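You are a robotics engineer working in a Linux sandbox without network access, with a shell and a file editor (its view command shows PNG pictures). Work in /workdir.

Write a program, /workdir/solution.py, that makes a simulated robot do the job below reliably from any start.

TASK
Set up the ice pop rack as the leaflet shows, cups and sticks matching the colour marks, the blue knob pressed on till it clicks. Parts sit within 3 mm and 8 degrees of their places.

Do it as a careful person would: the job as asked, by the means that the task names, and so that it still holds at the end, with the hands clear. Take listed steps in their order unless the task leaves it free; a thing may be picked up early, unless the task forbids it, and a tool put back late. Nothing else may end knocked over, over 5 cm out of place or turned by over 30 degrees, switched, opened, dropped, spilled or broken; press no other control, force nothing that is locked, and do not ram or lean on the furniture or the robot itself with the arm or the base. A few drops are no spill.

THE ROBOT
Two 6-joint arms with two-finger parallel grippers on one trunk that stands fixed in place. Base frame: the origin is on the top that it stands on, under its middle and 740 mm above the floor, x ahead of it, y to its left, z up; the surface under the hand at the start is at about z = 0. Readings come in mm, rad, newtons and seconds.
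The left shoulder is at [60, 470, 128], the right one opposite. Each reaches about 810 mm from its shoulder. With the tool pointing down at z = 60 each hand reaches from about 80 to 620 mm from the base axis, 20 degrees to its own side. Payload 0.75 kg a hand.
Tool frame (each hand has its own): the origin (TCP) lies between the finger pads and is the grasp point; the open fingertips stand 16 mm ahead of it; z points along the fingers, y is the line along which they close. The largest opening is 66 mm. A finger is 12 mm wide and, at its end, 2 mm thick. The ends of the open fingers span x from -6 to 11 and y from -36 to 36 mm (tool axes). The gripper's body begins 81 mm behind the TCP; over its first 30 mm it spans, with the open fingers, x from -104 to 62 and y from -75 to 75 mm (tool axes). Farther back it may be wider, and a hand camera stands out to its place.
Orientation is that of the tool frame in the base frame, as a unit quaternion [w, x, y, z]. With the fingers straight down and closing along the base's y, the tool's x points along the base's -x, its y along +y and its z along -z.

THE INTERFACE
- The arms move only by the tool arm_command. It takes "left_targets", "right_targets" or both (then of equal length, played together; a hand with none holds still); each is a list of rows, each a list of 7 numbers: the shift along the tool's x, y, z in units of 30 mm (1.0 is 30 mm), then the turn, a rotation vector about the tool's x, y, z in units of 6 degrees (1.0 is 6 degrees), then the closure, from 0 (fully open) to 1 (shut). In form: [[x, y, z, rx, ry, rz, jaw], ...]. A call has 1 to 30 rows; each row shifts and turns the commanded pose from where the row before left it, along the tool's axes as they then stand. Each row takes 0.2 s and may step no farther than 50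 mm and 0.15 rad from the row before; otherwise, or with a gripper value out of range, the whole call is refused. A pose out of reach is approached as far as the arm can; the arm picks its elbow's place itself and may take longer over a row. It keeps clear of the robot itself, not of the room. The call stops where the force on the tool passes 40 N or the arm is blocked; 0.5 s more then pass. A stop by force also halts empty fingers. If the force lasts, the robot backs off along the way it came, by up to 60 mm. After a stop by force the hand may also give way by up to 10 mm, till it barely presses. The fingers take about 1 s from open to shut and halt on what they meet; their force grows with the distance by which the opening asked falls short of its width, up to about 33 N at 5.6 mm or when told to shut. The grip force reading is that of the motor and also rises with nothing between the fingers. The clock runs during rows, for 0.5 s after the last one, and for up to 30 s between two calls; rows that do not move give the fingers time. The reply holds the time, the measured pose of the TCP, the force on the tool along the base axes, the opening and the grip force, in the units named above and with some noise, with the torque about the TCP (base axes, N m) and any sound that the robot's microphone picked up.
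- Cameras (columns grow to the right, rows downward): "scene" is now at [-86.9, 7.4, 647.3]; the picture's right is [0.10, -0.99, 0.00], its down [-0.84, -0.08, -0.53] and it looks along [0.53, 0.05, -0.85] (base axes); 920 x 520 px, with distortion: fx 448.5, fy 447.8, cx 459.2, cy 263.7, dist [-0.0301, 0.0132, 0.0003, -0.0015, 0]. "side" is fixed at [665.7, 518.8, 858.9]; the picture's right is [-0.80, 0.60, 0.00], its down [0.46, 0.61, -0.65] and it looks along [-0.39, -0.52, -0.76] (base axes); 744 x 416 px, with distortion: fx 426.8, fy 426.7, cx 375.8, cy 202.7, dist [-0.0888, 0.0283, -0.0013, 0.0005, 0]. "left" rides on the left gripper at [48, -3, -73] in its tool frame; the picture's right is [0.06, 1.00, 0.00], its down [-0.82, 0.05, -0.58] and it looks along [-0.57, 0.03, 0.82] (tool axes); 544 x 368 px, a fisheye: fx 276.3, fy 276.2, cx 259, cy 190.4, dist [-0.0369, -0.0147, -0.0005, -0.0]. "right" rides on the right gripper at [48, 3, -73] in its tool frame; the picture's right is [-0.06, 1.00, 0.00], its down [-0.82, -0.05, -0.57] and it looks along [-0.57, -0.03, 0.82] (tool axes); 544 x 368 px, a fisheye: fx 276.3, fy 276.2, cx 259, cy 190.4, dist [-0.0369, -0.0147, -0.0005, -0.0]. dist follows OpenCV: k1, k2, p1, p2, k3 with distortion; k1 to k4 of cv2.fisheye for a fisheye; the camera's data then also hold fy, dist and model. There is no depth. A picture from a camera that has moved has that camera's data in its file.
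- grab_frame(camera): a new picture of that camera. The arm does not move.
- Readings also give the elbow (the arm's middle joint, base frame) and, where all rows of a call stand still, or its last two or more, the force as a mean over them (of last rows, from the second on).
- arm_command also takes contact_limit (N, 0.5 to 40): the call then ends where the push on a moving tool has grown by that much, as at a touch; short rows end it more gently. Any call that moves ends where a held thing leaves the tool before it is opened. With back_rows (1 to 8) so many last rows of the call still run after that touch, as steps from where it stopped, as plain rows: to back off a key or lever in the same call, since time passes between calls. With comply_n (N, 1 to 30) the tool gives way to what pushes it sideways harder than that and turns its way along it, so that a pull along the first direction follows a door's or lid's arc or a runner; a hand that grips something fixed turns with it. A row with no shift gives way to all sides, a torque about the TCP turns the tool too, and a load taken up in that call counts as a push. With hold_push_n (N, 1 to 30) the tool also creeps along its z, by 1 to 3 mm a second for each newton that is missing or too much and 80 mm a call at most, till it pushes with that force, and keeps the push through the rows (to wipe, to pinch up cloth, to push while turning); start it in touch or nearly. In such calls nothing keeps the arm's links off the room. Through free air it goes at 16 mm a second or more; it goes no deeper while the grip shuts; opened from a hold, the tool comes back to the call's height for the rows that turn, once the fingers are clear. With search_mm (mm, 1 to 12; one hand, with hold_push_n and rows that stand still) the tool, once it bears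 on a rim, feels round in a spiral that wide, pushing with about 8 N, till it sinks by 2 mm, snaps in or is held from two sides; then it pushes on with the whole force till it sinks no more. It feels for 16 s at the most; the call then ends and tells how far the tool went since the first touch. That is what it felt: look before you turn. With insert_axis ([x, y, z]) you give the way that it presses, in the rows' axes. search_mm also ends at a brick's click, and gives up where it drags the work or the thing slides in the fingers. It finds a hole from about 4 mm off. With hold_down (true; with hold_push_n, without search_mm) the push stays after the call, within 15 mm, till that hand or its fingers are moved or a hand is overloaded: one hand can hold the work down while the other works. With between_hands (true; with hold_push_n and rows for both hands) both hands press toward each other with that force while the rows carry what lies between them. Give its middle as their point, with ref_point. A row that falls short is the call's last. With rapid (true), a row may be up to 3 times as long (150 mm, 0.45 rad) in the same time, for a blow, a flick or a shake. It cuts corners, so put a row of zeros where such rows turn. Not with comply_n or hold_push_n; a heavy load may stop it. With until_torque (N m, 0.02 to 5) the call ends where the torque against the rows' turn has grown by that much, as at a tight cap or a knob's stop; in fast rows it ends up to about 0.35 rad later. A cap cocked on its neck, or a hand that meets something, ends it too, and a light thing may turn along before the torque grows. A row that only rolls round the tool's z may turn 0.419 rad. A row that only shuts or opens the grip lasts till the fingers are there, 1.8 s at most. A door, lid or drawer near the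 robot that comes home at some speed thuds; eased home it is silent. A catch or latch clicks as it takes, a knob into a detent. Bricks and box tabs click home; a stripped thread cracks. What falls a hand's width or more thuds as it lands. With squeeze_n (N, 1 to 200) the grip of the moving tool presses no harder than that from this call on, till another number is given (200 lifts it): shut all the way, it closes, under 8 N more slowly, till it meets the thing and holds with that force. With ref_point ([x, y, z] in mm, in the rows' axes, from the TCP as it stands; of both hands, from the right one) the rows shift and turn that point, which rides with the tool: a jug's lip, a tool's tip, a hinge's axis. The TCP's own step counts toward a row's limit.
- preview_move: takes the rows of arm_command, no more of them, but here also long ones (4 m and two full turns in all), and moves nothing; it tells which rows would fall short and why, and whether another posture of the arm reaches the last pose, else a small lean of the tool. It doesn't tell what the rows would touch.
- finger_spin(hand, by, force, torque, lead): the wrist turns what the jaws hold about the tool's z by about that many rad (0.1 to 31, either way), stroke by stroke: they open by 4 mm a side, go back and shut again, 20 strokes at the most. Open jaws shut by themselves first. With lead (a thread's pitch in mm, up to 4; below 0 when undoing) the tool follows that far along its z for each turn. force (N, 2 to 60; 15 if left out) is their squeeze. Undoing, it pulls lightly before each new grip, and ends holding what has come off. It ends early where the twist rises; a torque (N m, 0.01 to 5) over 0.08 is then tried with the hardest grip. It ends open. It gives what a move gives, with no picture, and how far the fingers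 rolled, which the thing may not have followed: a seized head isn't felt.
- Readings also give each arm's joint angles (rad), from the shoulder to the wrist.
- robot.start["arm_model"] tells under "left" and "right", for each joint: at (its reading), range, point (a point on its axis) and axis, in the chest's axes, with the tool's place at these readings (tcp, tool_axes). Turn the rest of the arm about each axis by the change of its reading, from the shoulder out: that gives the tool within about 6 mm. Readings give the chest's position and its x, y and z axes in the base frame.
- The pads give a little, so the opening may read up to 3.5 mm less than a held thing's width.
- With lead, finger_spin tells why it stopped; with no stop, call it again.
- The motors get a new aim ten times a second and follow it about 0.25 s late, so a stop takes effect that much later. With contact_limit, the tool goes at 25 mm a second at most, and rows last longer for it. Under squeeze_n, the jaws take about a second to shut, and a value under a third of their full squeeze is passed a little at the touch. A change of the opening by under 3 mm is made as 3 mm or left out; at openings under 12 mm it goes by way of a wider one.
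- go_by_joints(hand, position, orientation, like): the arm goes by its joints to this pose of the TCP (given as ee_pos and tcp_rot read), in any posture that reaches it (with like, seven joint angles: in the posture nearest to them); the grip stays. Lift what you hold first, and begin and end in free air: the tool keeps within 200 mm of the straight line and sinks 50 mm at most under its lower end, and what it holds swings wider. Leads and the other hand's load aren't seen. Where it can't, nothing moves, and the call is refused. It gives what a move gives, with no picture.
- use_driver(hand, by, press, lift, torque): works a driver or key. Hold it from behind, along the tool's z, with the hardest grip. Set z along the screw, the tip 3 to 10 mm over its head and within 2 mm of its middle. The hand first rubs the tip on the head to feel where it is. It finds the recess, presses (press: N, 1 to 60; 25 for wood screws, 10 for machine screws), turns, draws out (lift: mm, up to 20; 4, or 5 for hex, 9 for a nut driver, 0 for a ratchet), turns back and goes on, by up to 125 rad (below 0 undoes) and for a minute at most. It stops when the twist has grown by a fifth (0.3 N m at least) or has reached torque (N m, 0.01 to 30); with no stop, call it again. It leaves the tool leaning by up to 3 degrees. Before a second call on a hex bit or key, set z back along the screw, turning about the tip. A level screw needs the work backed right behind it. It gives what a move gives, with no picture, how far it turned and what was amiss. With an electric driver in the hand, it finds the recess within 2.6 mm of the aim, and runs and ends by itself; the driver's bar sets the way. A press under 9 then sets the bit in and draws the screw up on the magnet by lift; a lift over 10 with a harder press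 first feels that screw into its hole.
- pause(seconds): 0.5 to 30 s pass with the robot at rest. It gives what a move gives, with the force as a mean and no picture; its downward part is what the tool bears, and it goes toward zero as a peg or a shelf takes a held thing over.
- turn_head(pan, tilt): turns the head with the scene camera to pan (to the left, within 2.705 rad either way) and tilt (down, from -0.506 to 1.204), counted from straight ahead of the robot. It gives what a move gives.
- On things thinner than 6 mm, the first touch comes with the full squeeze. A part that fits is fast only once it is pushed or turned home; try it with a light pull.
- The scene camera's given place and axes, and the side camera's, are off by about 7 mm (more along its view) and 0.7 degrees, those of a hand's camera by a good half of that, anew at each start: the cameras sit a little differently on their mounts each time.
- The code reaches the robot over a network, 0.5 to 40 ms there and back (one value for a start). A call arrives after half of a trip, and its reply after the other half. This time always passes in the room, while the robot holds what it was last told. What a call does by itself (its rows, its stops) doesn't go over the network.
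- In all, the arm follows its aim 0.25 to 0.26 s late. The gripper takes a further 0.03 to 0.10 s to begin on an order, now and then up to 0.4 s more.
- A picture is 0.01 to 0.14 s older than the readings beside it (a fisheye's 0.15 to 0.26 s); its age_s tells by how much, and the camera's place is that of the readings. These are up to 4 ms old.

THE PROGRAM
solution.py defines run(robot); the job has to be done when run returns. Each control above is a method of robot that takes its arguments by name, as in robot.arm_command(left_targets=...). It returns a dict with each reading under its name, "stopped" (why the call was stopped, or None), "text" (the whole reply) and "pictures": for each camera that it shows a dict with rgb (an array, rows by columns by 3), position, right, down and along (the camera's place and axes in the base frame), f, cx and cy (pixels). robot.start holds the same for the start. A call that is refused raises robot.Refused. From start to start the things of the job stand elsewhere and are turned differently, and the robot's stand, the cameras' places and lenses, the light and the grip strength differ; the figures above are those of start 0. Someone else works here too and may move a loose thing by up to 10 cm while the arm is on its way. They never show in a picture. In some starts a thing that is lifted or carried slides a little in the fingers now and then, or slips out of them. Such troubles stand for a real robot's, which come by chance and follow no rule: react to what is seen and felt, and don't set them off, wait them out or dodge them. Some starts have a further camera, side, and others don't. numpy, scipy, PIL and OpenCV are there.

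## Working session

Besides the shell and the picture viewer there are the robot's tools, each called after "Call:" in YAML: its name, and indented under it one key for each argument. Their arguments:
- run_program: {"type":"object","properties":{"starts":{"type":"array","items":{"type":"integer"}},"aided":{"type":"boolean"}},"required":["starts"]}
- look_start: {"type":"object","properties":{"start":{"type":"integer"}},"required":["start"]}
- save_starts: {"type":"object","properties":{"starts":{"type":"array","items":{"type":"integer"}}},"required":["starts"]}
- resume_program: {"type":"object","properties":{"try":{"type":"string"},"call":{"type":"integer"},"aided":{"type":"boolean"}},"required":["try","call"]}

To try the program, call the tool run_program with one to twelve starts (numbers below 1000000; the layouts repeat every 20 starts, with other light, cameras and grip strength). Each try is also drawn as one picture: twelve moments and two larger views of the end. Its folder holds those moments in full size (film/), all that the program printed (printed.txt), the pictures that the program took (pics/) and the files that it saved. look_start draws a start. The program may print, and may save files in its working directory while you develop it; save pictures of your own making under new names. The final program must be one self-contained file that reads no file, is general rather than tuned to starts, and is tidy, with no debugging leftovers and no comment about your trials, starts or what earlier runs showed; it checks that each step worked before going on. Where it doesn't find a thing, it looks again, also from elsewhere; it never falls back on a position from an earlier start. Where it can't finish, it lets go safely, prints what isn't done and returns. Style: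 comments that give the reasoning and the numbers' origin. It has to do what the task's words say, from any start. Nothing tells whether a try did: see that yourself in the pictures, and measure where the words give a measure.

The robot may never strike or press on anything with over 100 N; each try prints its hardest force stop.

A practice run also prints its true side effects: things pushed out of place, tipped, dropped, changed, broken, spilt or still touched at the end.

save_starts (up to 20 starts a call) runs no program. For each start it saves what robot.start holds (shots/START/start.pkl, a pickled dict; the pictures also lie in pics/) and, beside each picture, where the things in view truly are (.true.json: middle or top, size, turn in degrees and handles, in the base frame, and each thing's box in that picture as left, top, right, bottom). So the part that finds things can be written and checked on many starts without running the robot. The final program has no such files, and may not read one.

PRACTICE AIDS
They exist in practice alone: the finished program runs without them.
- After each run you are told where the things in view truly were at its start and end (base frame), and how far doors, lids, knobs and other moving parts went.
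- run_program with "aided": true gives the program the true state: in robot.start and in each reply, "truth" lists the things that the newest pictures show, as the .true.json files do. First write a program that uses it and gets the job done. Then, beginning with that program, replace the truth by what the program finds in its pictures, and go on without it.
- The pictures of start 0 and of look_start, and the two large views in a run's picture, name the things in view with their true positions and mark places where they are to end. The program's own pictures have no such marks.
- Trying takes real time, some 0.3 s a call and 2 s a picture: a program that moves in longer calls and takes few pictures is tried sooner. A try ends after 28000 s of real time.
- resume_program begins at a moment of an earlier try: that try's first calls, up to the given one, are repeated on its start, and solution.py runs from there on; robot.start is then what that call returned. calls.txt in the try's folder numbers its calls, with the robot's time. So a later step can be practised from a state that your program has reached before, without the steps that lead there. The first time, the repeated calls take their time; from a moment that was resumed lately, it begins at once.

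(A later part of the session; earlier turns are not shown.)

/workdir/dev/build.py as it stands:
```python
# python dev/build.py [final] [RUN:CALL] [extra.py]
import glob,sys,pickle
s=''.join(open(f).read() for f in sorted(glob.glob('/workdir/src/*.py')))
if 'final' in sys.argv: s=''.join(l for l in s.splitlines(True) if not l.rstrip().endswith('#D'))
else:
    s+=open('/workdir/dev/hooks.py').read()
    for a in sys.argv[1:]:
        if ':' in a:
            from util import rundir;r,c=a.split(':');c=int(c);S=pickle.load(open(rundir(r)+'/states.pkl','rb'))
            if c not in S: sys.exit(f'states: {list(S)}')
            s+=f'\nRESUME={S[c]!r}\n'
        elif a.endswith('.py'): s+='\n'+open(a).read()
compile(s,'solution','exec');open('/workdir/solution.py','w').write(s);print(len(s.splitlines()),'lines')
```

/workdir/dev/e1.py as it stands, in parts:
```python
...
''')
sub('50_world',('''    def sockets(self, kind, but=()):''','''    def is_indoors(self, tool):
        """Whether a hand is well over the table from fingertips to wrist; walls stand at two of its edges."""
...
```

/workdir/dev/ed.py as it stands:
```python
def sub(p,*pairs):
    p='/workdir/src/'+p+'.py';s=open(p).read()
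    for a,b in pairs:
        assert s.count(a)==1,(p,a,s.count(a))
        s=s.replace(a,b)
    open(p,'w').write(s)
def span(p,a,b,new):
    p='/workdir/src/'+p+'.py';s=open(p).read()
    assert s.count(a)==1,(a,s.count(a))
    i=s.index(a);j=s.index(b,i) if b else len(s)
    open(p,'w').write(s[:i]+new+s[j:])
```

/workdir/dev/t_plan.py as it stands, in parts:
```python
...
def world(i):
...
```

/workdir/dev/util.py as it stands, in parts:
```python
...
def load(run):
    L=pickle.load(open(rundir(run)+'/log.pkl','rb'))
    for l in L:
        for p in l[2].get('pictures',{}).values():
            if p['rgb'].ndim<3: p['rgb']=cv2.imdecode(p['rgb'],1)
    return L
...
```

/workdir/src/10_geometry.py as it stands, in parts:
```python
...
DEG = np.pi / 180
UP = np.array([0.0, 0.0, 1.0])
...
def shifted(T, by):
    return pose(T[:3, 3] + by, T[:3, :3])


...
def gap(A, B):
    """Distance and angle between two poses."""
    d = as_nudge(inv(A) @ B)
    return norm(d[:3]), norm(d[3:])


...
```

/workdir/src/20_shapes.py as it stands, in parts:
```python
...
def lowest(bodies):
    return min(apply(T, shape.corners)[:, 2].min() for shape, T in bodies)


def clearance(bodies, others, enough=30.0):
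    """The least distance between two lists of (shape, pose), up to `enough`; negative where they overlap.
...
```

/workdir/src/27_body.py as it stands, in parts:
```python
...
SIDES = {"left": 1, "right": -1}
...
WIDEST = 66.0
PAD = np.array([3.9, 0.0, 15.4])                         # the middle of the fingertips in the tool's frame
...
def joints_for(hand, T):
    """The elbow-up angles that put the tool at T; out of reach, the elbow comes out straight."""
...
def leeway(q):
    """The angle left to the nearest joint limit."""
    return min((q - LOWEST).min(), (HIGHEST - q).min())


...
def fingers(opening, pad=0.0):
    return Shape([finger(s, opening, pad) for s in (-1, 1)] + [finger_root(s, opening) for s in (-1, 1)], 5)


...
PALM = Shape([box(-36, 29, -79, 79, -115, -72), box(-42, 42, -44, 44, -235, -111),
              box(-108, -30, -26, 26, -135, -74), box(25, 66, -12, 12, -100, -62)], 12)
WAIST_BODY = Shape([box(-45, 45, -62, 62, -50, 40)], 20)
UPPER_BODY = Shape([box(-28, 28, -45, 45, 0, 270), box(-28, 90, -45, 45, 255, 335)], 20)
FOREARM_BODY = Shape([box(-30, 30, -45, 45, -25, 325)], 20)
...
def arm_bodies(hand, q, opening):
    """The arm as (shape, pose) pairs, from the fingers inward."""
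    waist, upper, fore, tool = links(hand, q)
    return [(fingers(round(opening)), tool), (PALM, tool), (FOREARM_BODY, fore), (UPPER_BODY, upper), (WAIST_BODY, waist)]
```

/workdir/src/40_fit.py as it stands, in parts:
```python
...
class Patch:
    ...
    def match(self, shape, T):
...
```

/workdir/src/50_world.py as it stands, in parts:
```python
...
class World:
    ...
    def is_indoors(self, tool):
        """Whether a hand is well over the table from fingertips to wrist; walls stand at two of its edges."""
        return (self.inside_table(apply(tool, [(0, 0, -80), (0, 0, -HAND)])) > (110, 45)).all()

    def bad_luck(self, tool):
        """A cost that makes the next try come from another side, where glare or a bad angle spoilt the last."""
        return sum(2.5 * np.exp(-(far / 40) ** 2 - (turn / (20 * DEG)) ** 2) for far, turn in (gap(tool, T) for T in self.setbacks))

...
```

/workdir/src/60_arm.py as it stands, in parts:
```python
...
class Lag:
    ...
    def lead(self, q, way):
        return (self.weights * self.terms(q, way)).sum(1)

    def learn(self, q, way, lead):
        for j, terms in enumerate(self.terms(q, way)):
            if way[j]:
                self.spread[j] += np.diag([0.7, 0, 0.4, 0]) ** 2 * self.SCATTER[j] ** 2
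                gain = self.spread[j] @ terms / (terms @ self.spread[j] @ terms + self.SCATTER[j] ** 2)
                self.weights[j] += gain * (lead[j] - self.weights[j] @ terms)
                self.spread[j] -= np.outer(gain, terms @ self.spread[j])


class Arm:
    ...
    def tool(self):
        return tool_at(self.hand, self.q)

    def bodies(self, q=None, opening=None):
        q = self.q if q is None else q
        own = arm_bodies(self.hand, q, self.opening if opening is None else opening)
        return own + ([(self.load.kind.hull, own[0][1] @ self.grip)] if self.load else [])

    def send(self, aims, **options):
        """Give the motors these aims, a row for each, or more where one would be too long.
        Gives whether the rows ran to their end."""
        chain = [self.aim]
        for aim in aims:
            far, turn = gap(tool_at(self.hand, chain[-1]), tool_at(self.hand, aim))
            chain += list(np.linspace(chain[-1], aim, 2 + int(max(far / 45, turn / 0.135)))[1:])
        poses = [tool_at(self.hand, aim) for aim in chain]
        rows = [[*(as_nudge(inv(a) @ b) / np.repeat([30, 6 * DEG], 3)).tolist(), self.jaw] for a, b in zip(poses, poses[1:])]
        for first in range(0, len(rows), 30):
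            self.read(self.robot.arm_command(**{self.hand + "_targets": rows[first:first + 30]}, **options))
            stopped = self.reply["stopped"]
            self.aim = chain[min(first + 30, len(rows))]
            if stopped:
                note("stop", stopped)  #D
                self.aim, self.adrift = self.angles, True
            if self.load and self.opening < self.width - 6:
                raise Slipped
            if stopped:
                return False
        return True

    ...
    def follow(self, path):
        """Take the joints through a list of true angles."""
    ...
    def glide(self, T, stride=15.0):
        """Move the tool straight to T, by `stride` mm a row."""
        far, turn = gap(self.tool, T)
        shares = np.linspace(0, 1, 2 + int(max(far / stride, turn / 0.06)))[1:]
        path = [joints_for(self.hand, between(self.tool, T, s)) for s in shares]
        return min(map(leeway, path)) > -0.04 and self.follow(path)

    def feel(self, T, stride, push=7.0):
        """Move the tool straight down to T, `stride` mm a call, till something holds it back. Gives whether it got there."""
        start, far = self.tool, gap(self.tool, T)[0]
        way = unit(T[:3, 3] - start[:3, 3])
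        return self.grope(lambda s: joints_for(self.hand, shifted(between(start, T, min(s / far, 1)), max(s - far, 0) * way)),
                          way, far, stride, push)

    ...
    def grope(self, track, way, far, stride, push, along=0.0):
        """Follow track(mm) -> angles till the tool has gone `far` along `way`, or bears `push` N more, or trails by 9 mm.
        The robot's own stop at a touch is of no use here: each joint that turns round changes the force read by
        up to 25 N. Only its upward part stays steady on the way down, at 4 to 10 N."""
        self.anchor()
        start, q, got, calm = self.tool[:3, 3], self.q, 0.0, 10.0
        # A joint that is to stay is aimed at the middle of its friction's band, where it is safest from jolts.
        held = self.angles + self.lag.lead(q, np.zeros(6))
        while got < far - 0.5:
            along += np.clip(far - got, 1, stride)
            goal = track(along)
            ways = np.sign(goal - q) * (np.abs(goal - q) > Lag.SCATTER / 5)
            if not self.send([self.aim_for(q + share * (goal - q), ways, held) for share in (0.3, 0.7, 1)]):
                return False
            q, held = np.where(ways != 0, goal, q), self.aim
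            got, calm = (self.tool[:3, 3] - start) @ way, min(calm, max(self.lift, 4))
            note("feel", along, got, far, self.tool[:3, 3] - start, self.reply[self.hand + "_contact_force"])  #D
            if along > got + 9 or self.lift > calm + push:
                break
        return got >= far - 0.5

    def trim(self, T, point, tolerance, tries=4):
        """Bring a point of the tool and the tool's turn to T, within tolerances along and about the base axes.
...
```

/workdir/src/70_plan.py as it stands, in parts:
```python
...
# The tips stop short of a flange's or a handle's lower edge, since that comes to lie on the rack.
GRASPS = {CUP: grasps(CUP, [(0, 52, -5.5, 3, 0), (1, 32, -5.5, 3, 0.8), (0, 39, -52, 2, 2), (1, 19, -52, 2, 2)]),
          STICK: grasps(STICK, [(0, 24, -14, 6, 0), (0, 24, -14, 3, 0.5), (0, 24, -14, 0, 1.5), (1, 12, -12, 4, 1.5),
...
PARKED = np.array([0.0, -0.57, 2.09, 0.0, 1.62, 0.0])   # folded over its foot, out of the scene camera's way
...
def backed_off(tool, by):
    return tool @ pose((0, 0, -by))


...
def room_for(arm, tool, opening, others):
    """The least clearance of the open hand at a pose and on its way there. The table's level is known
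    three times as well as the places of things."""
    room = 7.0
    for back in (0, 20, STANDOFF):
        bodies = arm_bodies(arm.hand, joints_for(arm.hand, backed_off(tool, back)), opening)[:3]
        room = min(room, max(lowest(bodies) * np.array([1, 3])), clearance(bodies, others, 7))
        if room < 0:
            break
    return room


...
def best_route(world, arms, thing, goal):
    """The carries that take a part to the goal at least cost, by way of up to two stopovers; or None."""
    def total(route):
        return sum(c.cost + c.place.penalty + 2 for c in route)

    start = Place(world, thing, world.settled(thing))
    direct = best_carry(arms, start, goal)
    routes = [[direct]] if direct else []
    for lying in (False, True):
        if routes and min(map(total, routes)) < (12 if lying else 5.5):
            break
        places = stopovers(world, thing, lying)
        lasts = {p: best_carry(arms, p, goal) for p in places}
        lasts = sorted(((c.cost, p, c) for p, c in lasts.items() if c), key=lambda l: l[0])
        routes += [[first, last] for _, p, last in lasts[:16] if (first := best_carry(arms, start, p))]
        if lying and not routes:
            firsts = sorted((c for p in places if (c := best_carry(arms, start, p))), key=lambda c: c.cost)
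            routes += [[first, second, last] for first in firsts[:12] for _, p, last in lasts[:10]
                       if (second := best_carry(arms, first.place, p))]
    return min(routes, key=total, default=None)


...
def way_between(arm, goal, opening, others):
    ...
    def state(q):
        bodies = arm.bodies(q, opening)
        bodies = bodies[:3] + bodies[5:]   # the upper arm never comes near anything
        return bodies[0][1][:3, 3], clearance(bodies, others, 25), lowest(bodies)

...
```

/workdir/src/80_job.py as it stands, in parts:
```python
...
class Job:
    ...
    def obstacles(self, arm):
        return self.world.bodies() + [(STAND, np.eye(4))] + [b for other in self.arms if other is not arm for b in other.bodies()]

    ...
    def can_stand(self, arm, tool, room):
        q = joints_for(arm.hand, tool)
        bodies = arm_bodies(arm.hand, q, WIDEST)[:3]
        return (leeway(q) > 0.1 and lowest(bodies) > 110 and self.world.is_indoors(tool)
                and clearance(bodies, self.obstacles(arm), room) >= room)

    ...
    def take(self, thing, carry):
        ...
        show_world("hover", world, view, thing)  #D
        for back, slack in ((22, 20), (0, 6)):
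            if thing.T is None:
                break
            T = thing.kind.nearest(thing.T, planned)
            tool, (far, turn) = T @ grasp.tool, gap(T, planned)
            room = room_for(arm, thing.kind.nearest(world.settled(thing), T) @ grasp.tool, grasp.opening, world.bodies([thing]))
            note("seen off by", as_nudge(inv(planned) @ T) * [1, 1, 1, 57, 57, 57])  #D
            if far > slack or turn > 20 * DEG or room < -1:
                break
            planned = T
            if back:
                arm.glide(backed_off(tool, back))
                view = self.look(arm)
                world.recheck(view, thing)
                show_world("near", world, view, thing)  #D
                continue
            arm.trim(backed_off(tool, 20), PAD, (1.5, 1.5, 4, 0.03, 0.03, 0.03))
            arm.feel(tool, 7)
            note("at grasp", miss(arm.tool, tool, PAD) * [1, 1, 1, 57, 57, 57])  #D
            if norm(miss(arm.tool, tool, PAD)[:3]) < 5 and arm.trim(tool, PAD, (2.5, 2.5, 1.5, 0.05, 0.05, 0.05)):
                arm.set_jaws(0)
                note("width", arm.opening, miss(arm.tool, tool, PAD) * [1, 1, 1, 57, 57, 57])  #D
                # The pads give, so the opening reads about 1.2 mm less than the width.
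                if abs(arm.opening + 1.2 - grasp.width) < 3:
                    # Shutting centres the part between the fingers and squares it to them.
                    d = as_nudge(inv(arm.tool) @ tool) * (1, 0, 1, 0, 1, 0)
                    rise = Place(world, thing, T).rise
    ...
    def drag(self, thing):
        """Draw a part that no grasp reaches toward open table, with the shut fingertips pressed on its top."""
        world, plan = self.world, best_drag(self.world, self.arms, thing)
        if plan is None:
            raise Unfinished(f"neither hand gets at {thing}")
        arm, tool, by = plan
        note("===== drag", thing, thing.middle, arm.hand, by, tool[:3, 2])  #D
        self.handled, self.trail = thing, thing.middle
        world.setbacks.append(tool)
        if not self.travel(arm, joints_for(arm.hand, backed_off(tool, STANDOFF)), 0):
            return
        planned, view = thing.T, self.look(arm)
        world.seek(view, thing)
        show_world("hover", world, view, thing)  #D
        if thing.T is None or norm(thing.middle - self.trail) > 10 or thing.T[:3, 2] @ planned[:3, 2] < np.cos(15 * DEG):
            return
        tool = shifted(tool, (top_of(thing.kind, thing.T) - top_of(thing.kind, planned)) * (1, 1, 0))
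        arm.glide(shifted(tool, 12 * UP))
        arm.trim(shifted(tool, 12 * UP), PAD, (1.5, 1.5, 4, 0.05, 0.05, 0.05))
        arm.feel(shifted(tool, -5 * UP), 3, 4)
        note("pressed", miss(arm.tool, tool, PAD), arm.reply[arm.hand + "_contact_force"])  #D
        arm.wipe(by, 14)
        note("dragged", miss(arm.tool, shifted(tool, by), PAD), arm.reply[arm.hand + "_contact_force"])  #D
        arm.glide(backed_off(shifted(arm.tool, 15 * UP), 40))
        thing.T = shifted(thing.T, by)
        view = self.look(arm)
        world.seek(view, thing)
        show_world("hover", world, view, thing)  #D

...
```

```bash
cd /workdir; cat > dev/t_oor.py <<'E'
import glob,pickle,sys,collections,re
for f in sorted(glob.glob('/workdir/runs/0*/log.pkl')):
    if int(f.split('/')[3][:3])<int(sys.argv[1]): continue
    L=pickle.load(open(f,'rb'))
    c=collections.Counter()
    for i,(n,k,r,_) in enumerate(L):
        if n in('arm_command','go_by_joints'):
            for l in r.get('text','').split('\n'):
                if l and not re.match(r'(time_s|left_|right_|chest|head)',l): c[re.sub(r'[-\d.]+','#',l)[:200]]+=1
    print(f.split('/')[3],len(L))
    for t,m in c.items(): print('    ',m,repr(t))
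E
dev/py t_oor.py 16 | head -120
```

```text
016_start20 499
     130 "left joints allow a turn about the tool's z of: [#, #]"
     280 "right joints allow a turn about the tool's z of: [#, #]"
     1 'heard: thud'
     1 'stopped in row # (right hand): the held thing left the tool; the commanded pose is now the measured one'
     1 'heard: snap'
016_start21 507
     142 "left joints allow a turn about the tool's z of: [#, #]"
     273 "right joints allow a turn about the tool's z of: [#, #]"
     1 'heard: snap'
016_start23 569
     192 "left joints allow a turn about the tool's z of: [#, #]"
     274 "right joints allow a turn about the tool's z of: [#, #]"
     1 'heard: snap'
016_start24 513
     156 "left joints allow a turn about the tool's z of: [#, #]"
     263 "right joints allow a turn about the tool's z of: [#, #]"
     1 'heard: snap'
016_start26 475
     89 "left joints allow a turn about the tool's z of: [#, #]"
     295 "right joints allow a turn about the tool's z of: [#, #]"
     1 'heard: snap'
016_start29 447
     109 "left joints allow a turn about the tool's z of: [#, #]"
     251 "right joints allow a turn about the tool's z of: [#, #]"
     1 'heard: snap'
016_start30 574
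     107 "left joints allow a turn about the tool's z of: [#, #]"
     358 "right joints allow a turn about the tool's z of: [#, #]"
     1 'heard: snap'
016_start32 465
     113 "left joints allow a turn about the tool's z of: [#, #]"
     267 "right joints allow a turn about the tool's z of: [#, #]"
     1 'heard: snap'
016_start33 506
     47 "left joints allow a turn about the tool's z of: [#, #]"
     370 "right joints allow a turn about the tool's z of: [#, #]"
     1 'heard: snap'
016_start35 559
     218 "left joints allow a turn about the tool's z of: [#, #]"
     243 "right joints allow a turn about the tool's z of: [#, #]"
     1 'heard: snap'
016_start37 532
     154 "left joints allow a turn about the tool's z of: [#, #]"
     284 "right joints allow a turn about the tool's z of: [#, #]"
     1 'heard: snap'
016_start38 631
     271 "left joints allow a turn about the tool's z of: [#, #]"
     253 "right joints allow a turn about the tool's z of: [#, #]"
     1 'heard: snap'
     296 'stops so far: #, the hardest at # N'
     1 'stopped in row # (right hand): the force on the tool passed its limit at # N (the readings are from after the stop); the commanded pose is now the measured one'
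017_start21 617
     419 "right joints allow a turn about the tool's z of: [#, #]"
     94 "left joints allow a turn about the tool's z of: [#, #]"
     449 'stops so far: #, the hardest at # N'
     4 'stopped in row # (right hand): the force on the tool passed its limit at # N (the readings are from after the stop); the commanded pose is now the measured one'
     1 'heard: snap'
018_start15 130
     111 "left joints allow a turn about the tool's z of: [#, #]"
     5 "right joints allow a turn about the tool's z of: [#, #]"
     7 "left hand out of reach, approached as far as the arm can: row # (row #: the arm would meet the robot's body; short by # mm and # rad)"
     1 'left hand out of reach, approached as far as the arm can: row # (row #: joint # at its end (# is at the shoulder); short by # mm and # rad)'
018_start17 1254
     478 "left joints allow a turn about the tool's z of: [#, #]"
     557 "right joints allow a turn about the tool's z of: [#, #]"
     1 'heard: snap'
018_start4 954
     370 "left joints allow a turn about the tool's z of: [#, #]"
     412 "right joints allow a turn about the tool's z of: [#, #]"
     1 'heard: snap'
018_start8 1019
     405 "left joints allow a turn about the tool's z of: [#, #]"
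     431 "right joints allow a turn about the tool's z of: [#, #]"
     1 'heard: snap'
```

```bash
cd /workdir; cat > /tmp/e.py <<'E'
from ed import *
sub('60_arm',
('''            stopped = self.reply["stopped"]
''','''            stopped = self.reply["stopped"] or "out of reach" in self.reply["text"]
'''),
('''self.weights[j] += gain * (lead[j] - self.weights[j] @ terms)''','''self.weights[j] += gain * np.clip(lead[j] - self.weights[j] @ terms, -0.03, 0.03)'''),
('''        """Move the tool straight to T, by `stride` mm a row."""''','''        """Move the tool straight to T, by `stride` mm a row, unless a joint would meet its end or whip round."""'''),
('''        return min(map(leeway, path)) > -0.04 and self.follow(path)''',
 '''        return min(map(leeway, path)) > -0.04 and np.abs(np.diff([self.q, *path], axis=0)).max() < 0.35 and self.follow(path)'''),
('''        """Follow track(mm) -> angles till the tool has gone `far` along `way`, or bears `push` N more, or trails by 9 mm.
        The robot's own stop at a touch is of no use here: each joint that turns round changes the force read by
        up to 25 N. Only its upward part stays steady on the way down, at 4 to 10 N."""''',
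'''        """Follow track(mm) -> angles till the tool has gone `far` along `way`, or bears `push` N more, trails or strays.
        The robot's own stop at a touch is of no use here: each joint that turns round changes the force read by
        up to 25 N. Only its upward part stays steady on the way down, at 4 to 10 N."""'''),
('''            if along > got + 9 or self.lift > calm + push:''','''            if along > got + 9 or self.lift > calm + push or norm(self.tool[:3, 3] - start - got * way) > 15:'''),
)
sub('27_body',
('''    return [(fingers(round(opening)), tool), (PALM, tool), (FOREARM_BODY, fore), (UPPER_BODY, upper), (WAIST_BODY, waist)]
''','''    return [(fingers(round(opening)), tool), (PALM, tool), (FOREARM_BODY, fore), (UPPER_BODY, upper), (WAIST_BODY, waist)]


def arm_clearance(bodies, others, enough):
    """The clearance of an arm's hand, forearm and load; the rest never comes near anything but its own hand,
    which the robot keeps up to 15 mm off it."""
    return min(clearance(bodies[:3] + bodies[5:], others, enough), clearance(bodies[1:2], bodies[3:5], enough + 15) - 15)
'''))
sub('70_plan',
('''(0, 39, -52, 2, 2), (1, 19, -52, 2, 2)''','''(0, 42, -52, 2, 2), (1, 22, -52, 2, 2)'''),
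('''        bodies = arm_bodies(arm.hand, joints_for(arm.hand, backed_off(tool, back)), opening)[:3]
        room = min(room, max(lowest(bodies) * np.array([1, 3])), clearance(bodies, others, 7))''',
'''        bodies = arm_bodies(arm.hand, joints_for(arm.hand, backed_off(tool, back)), opening)
        room = min(room, max(lowest(bodies[:3]) * np.array([1, 3])), arm_clearance(bodies, others, 7))'''),
('''        bodies = bodies[:3] + bodies[5:]   # the upper arm never comes near anything
        return bodies[0][1][:3, 3], clearance(bodies, others, 25), lowest(bodies)''',
'''        return bodies[0][1][:3, 3], arm_clearance(bodies, others, 25), lowest(bodies[:3] + bodies[5:])'''),
('''        if lying and not routes:''','''        if lying and min(map(total, routes), default=np.inf) > 16:'''),
)
sub('80_job',
('''        bodies = arm_bodies(arm.hand, q, WIDEST)[:3]
        return (leeway(q) > 0.1 and lowest(bodies) > 110 and self.world.is_indoors(tool)
                and clearance(bodies, self.obstacles(arm), room) >= room)''',
'''        bodies = arm_bodies(arm.hand, q, WIDEST)
        return (leeway(q) > 0.1 and lowest(bodies[:3]) > 110 and self.world.is_indoors(tool)
                and arm_clearance(bodies, self.obstacles(arm), room + 1) > room)'''),
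('''turn > 20 * DEG or room < -1:''','''turn > 20 * DEG or room < -2:'''),
('''                arm.glide(backed_off(tool, back))
                view''','''                if not arm.glide(backed_off(tool, back)):
                    break
                view'''),
('''            arm.feel(tool, 7)
''','''            if gap(arm.tool, backed_off(tool, 20))[0] < 8:
                arm.feel(tool, 7)
'''),
('''        arm.glide(shifted(tool, 12 * UP))
        arm.trim(shifted(tool, 12 * UP), PAD, (1.5''','''        if not arm.glide(shifted(tool, 12 * UP)):
            return
        arm.trim(shifted(tool, 12 * UP), PAD, (1.5'''),
)
sub('50_world',
('''        return sum(2.5 * np.exp(-(far / 40) ** 2 - (turn / (20 * DEG)) ** 2) for far, turn in (gap(tool, T) for T in self.setbacks))''',
'''        gaps = [gap(tool, T) for T in self.setbacks]
        count = sum(np.exp(-(far / 40) ** 2 - (turn / (20 * DEG)) ** 2) for far, turn in gaps)
        return 1.25 * count * (count + 1)'''))
E
cp /tmp/e.py dev/_e.py; dev/py _e.py; rm dev/_e.py
cat > dev/_t.py <<'E'
from lib import *
for h in SIDES:
    b=arm_bodies(h,PARKED,66); print(arm_clearance(b,[],100))
E
dev/py _t.py; rm dev/_t.py; cat dev/t_plan.py
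```

```text
100
100
import sys,time
from lib import *
from t_survey import NAMES
RACKS={0:(327,-50),1:(378,-51),2:(380,-50),3:(380,50),4:(330,0),5:(380,-50),6:(380,-50),7:(330,-100),8:(380,-50),9:(380,-50),10:(380,-50),11:(380,-50),12:(380,-50),13:(380,-150),14:(330,50),15:(380,50),16:(380,50),17:(330,0),18:(380,50),19:(380,0)}
class Rb: 
    def __init__(s,st): s.start=st
def world(i):
    s=start(i);w=World()
    v=View(s['pictures']['scene'],[(STAND,np.eye(4))]+[b for h in SIDES for b in arm_bodies(h,joints_read(h,s),66)])
    w.find_table(v);w.find_rack(v);w.find_leaflet(v);w.update(v);w.rack.T=pose((*RACKS[i],74))
    for t in w.pops+[w.knob,w.guide]: t.T=None
    for t in truth(i):
        k=next((v for n,v in NAMES.items() if t['name'].endswith(n)),None)
        if k is None: continue
        if 'rest' in k:
            x=min([x for x in w.rests if x.kind.name==k],key=lambda x:60 if x.T is None else norm(x.middle-t['centre']))
        else: x=next(x for x in w.loose if x.kind.name==k and x.T is None and (k not in('cup','stick') or t['name'].startswith(x.colour)))
        R=rot_z((t['yaw']-90)*DEG)@rot_x(t['tilt']*DEG);x.T=pose(t['centre']-R@x.kind.hull.middle,R)
    return w,[Arm(Rb(s),h) for h in SIDES]
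if __name__=='__main__':
  for i in map(int,sys.argv[1:]):
    w,arms=world(i);out=[];t0=time.time()
    seats=[(CUP,c,y,12,w.rack) for c,y in zip(w.marks,SLOTS)]+[(GUIDE,'pale',0,20,w.rack),(KNOB,'blue',0,46,w.guide)]+[(STICK,c,y,48,w.guide) for c,y in zip(w.marks,SLOTS)]
    for kind,c,y,z,holder in seats:
        ts=[t for t in w.loose if t.kind is kind and t.colour==c and not t.home];T=w.rack.T@pose((0,y,z))
        t=max(ts,key=lambda t:t.middle[1])
        r=best_route(w,arms,t,Place(w,t,T,holder))
        out.append(kind.name[0]+':'+('NONE' if not r else '>'.join(f"{c.arm.hand[0]}{c.grasp.width}@{c.grasp.lean/DEG:.0f}" for c in r)+f'({sum(c.cost for c in r):.0f})'))
        t.T=T;t.home=True
    print(i,f'{time.time()-t0:.0f}s',*out,flush=True)
```

```bash
cd /workdir; (dev/py t_plan.py 0 3 4 13 16 18 > /tmp/p1.txt &) ; dev/py t_plan.py 5 7 11 14 15 19; sleep 20; cat /tmp/p1.txt; python dev/build.py; tail -5 solution.py
```

```text
5 6s c:l52@0(1) c:l52@20(2) c:l52@20(2) c:l52@-30(3) c:l52@0>r52@0(2) c:r52@0(1) g:r56@10(0) k:r26@10(0) s:r24@30(2) s:r24@20(1) s:r24@10(1) s:r24@10(0) s:r24@10(0) s:r24@10(0)
7 2s c:l52@10(1) c:l52@20(2) c:l52@-20(2) c:r52@30(2) c:r52@-20(2) c:r52@0(1) g:r56@0(0) k:r26@0(0) s:r24@10(0) s:r24@10(0) s:r24@10(0) s:r24@10(0) s:r24@10(0) s:r24@10(0)
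11 6s c:l52@0(1) c:l52@10(1) c:r52@20(2) c:l52@-30(3) c:r52@20(2) c:l52@-20>r52@0(1) g:r56@10(0) k:r26@10(0) s:r24@30(2) s:r24@20(1) s:r24@10(1) s:r24@10(0) s:r24@10(0) s:r24@10(0)
14 3s c:l52@0(1) c:l52@0(1) c:l52@0(1) c:l52@0(1) c:l52@10(2) c:l52@20(2) g:l56@0(0) k:l26@0(0) s:r24@10>l24@20(1) s:r24@10>l24@20(1) s:r24@30(1) s:r24@20(1) s:r24@10(0) s:r24@10(0)
15 3s c:l52@0(1) c:l52@0(1) c:l52@0(1) c:l52@10(1) c:r52@10(1) c:l52@-30(2) g:l56@10(0) k:r26@20(1) s:r24@10>l24@20(1) s:r24@10>l24@20(1) s:r24@30(3) s:r24@20(1) s:r24@10(1) s:r24@10(0)
19 9s c:l52@0(1) c:l52@0(1) c:l52@10(1) c:r52@10(1) c:l32@0>r52@0(2) c:l52@0>r52@0(1) g:r56@10(0) k:l26@20(2) s:r24@10>l24@30(2) s:r24@30(2) s:r24@30(2) s:r24@10(0) s:r24@10(0) s:r24@10(0)
0 6s c:l52@0(1) c:l52@0(1) c:l52@10(2) c:l52@30(2) c:r52@-20(2) c:l52@20>r52@10(1) g:r56@0(0) k:r26@0(0) s:r24@20(1) s:r24@20(1) s:r24@10(0) s:r24@10(0) s:r24@10(0) s:r24@10(0)
3 17s c:l52@0(1) c:l42@-90>r52@-40>l52@0(6) c:l52@0(1) c:l52@10(1) c:r52@30(3) c:l52@-30(3) g:l56@0(1) k:r26@20(1) s:r24@20>l24@10(1) s:r24@20>l24@20(1) s:r24@30(3) s:r24@20(1) s:r24@10(1) s:r24@10(0)
4 2s c:l52@-10(1) c:l52@0(1) c:l52@0(1) c:l52@20(2) c:r52@0(1) c:l52@30(3) g:l56@10(0) k:r26@10(0) s:r24@30(3) s:r24@30(1) s:r24@20(1) s:r24@10(0) s:r24@10(0) s:r24@10(0)
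13 4s c:r52@30(2) c:l52@-30(3) c:r52@10(1) c:l52@0>r52@0(2) c:r52@0(1) c:r52@0(1) g:r56@10(1) k:r26@0(0) s:r24@10(0) s:r24@10(0) s:r24@10(0) s:r24@10(0) s:r24@10(0) s:r24@10(0)
16 4s c:l52@0(1) c:l52@0(1) c:l52@0(1) c:l52@10(2) c:r52@10(1) c:r52@30(2) g:l56@10(0) k:l26@20(0) s:r24@10>l24@20(1) s:r24@20>l24@20(1) s:r24@30(3) s:r24@20(1) s:r24@10(1) s:r24@10(0)
18 4s c:l52@0(1) c:l52@0(1) c:l52@0(1) c:l52@10(1) c:l52@-20(2) c:l52@30(2) g:l56@10(0) k:r26@20(1) s:r24@10>l24@20(1) s:r24@10>l24@20(1) s:r24@30(3) s:r24@20(1) s:r24@10(1) s:r24@10(0)
2175 lines
    for t, (T, h) in zip([w.rack, w.leaflet, w.battens] + w.loose, s["things"]):
        t.T, t.home = T, None if h is None else job.seats()[h]
    if "EXPERIMENT" in globals():
        EXPERIMENT(job)
    return True
```

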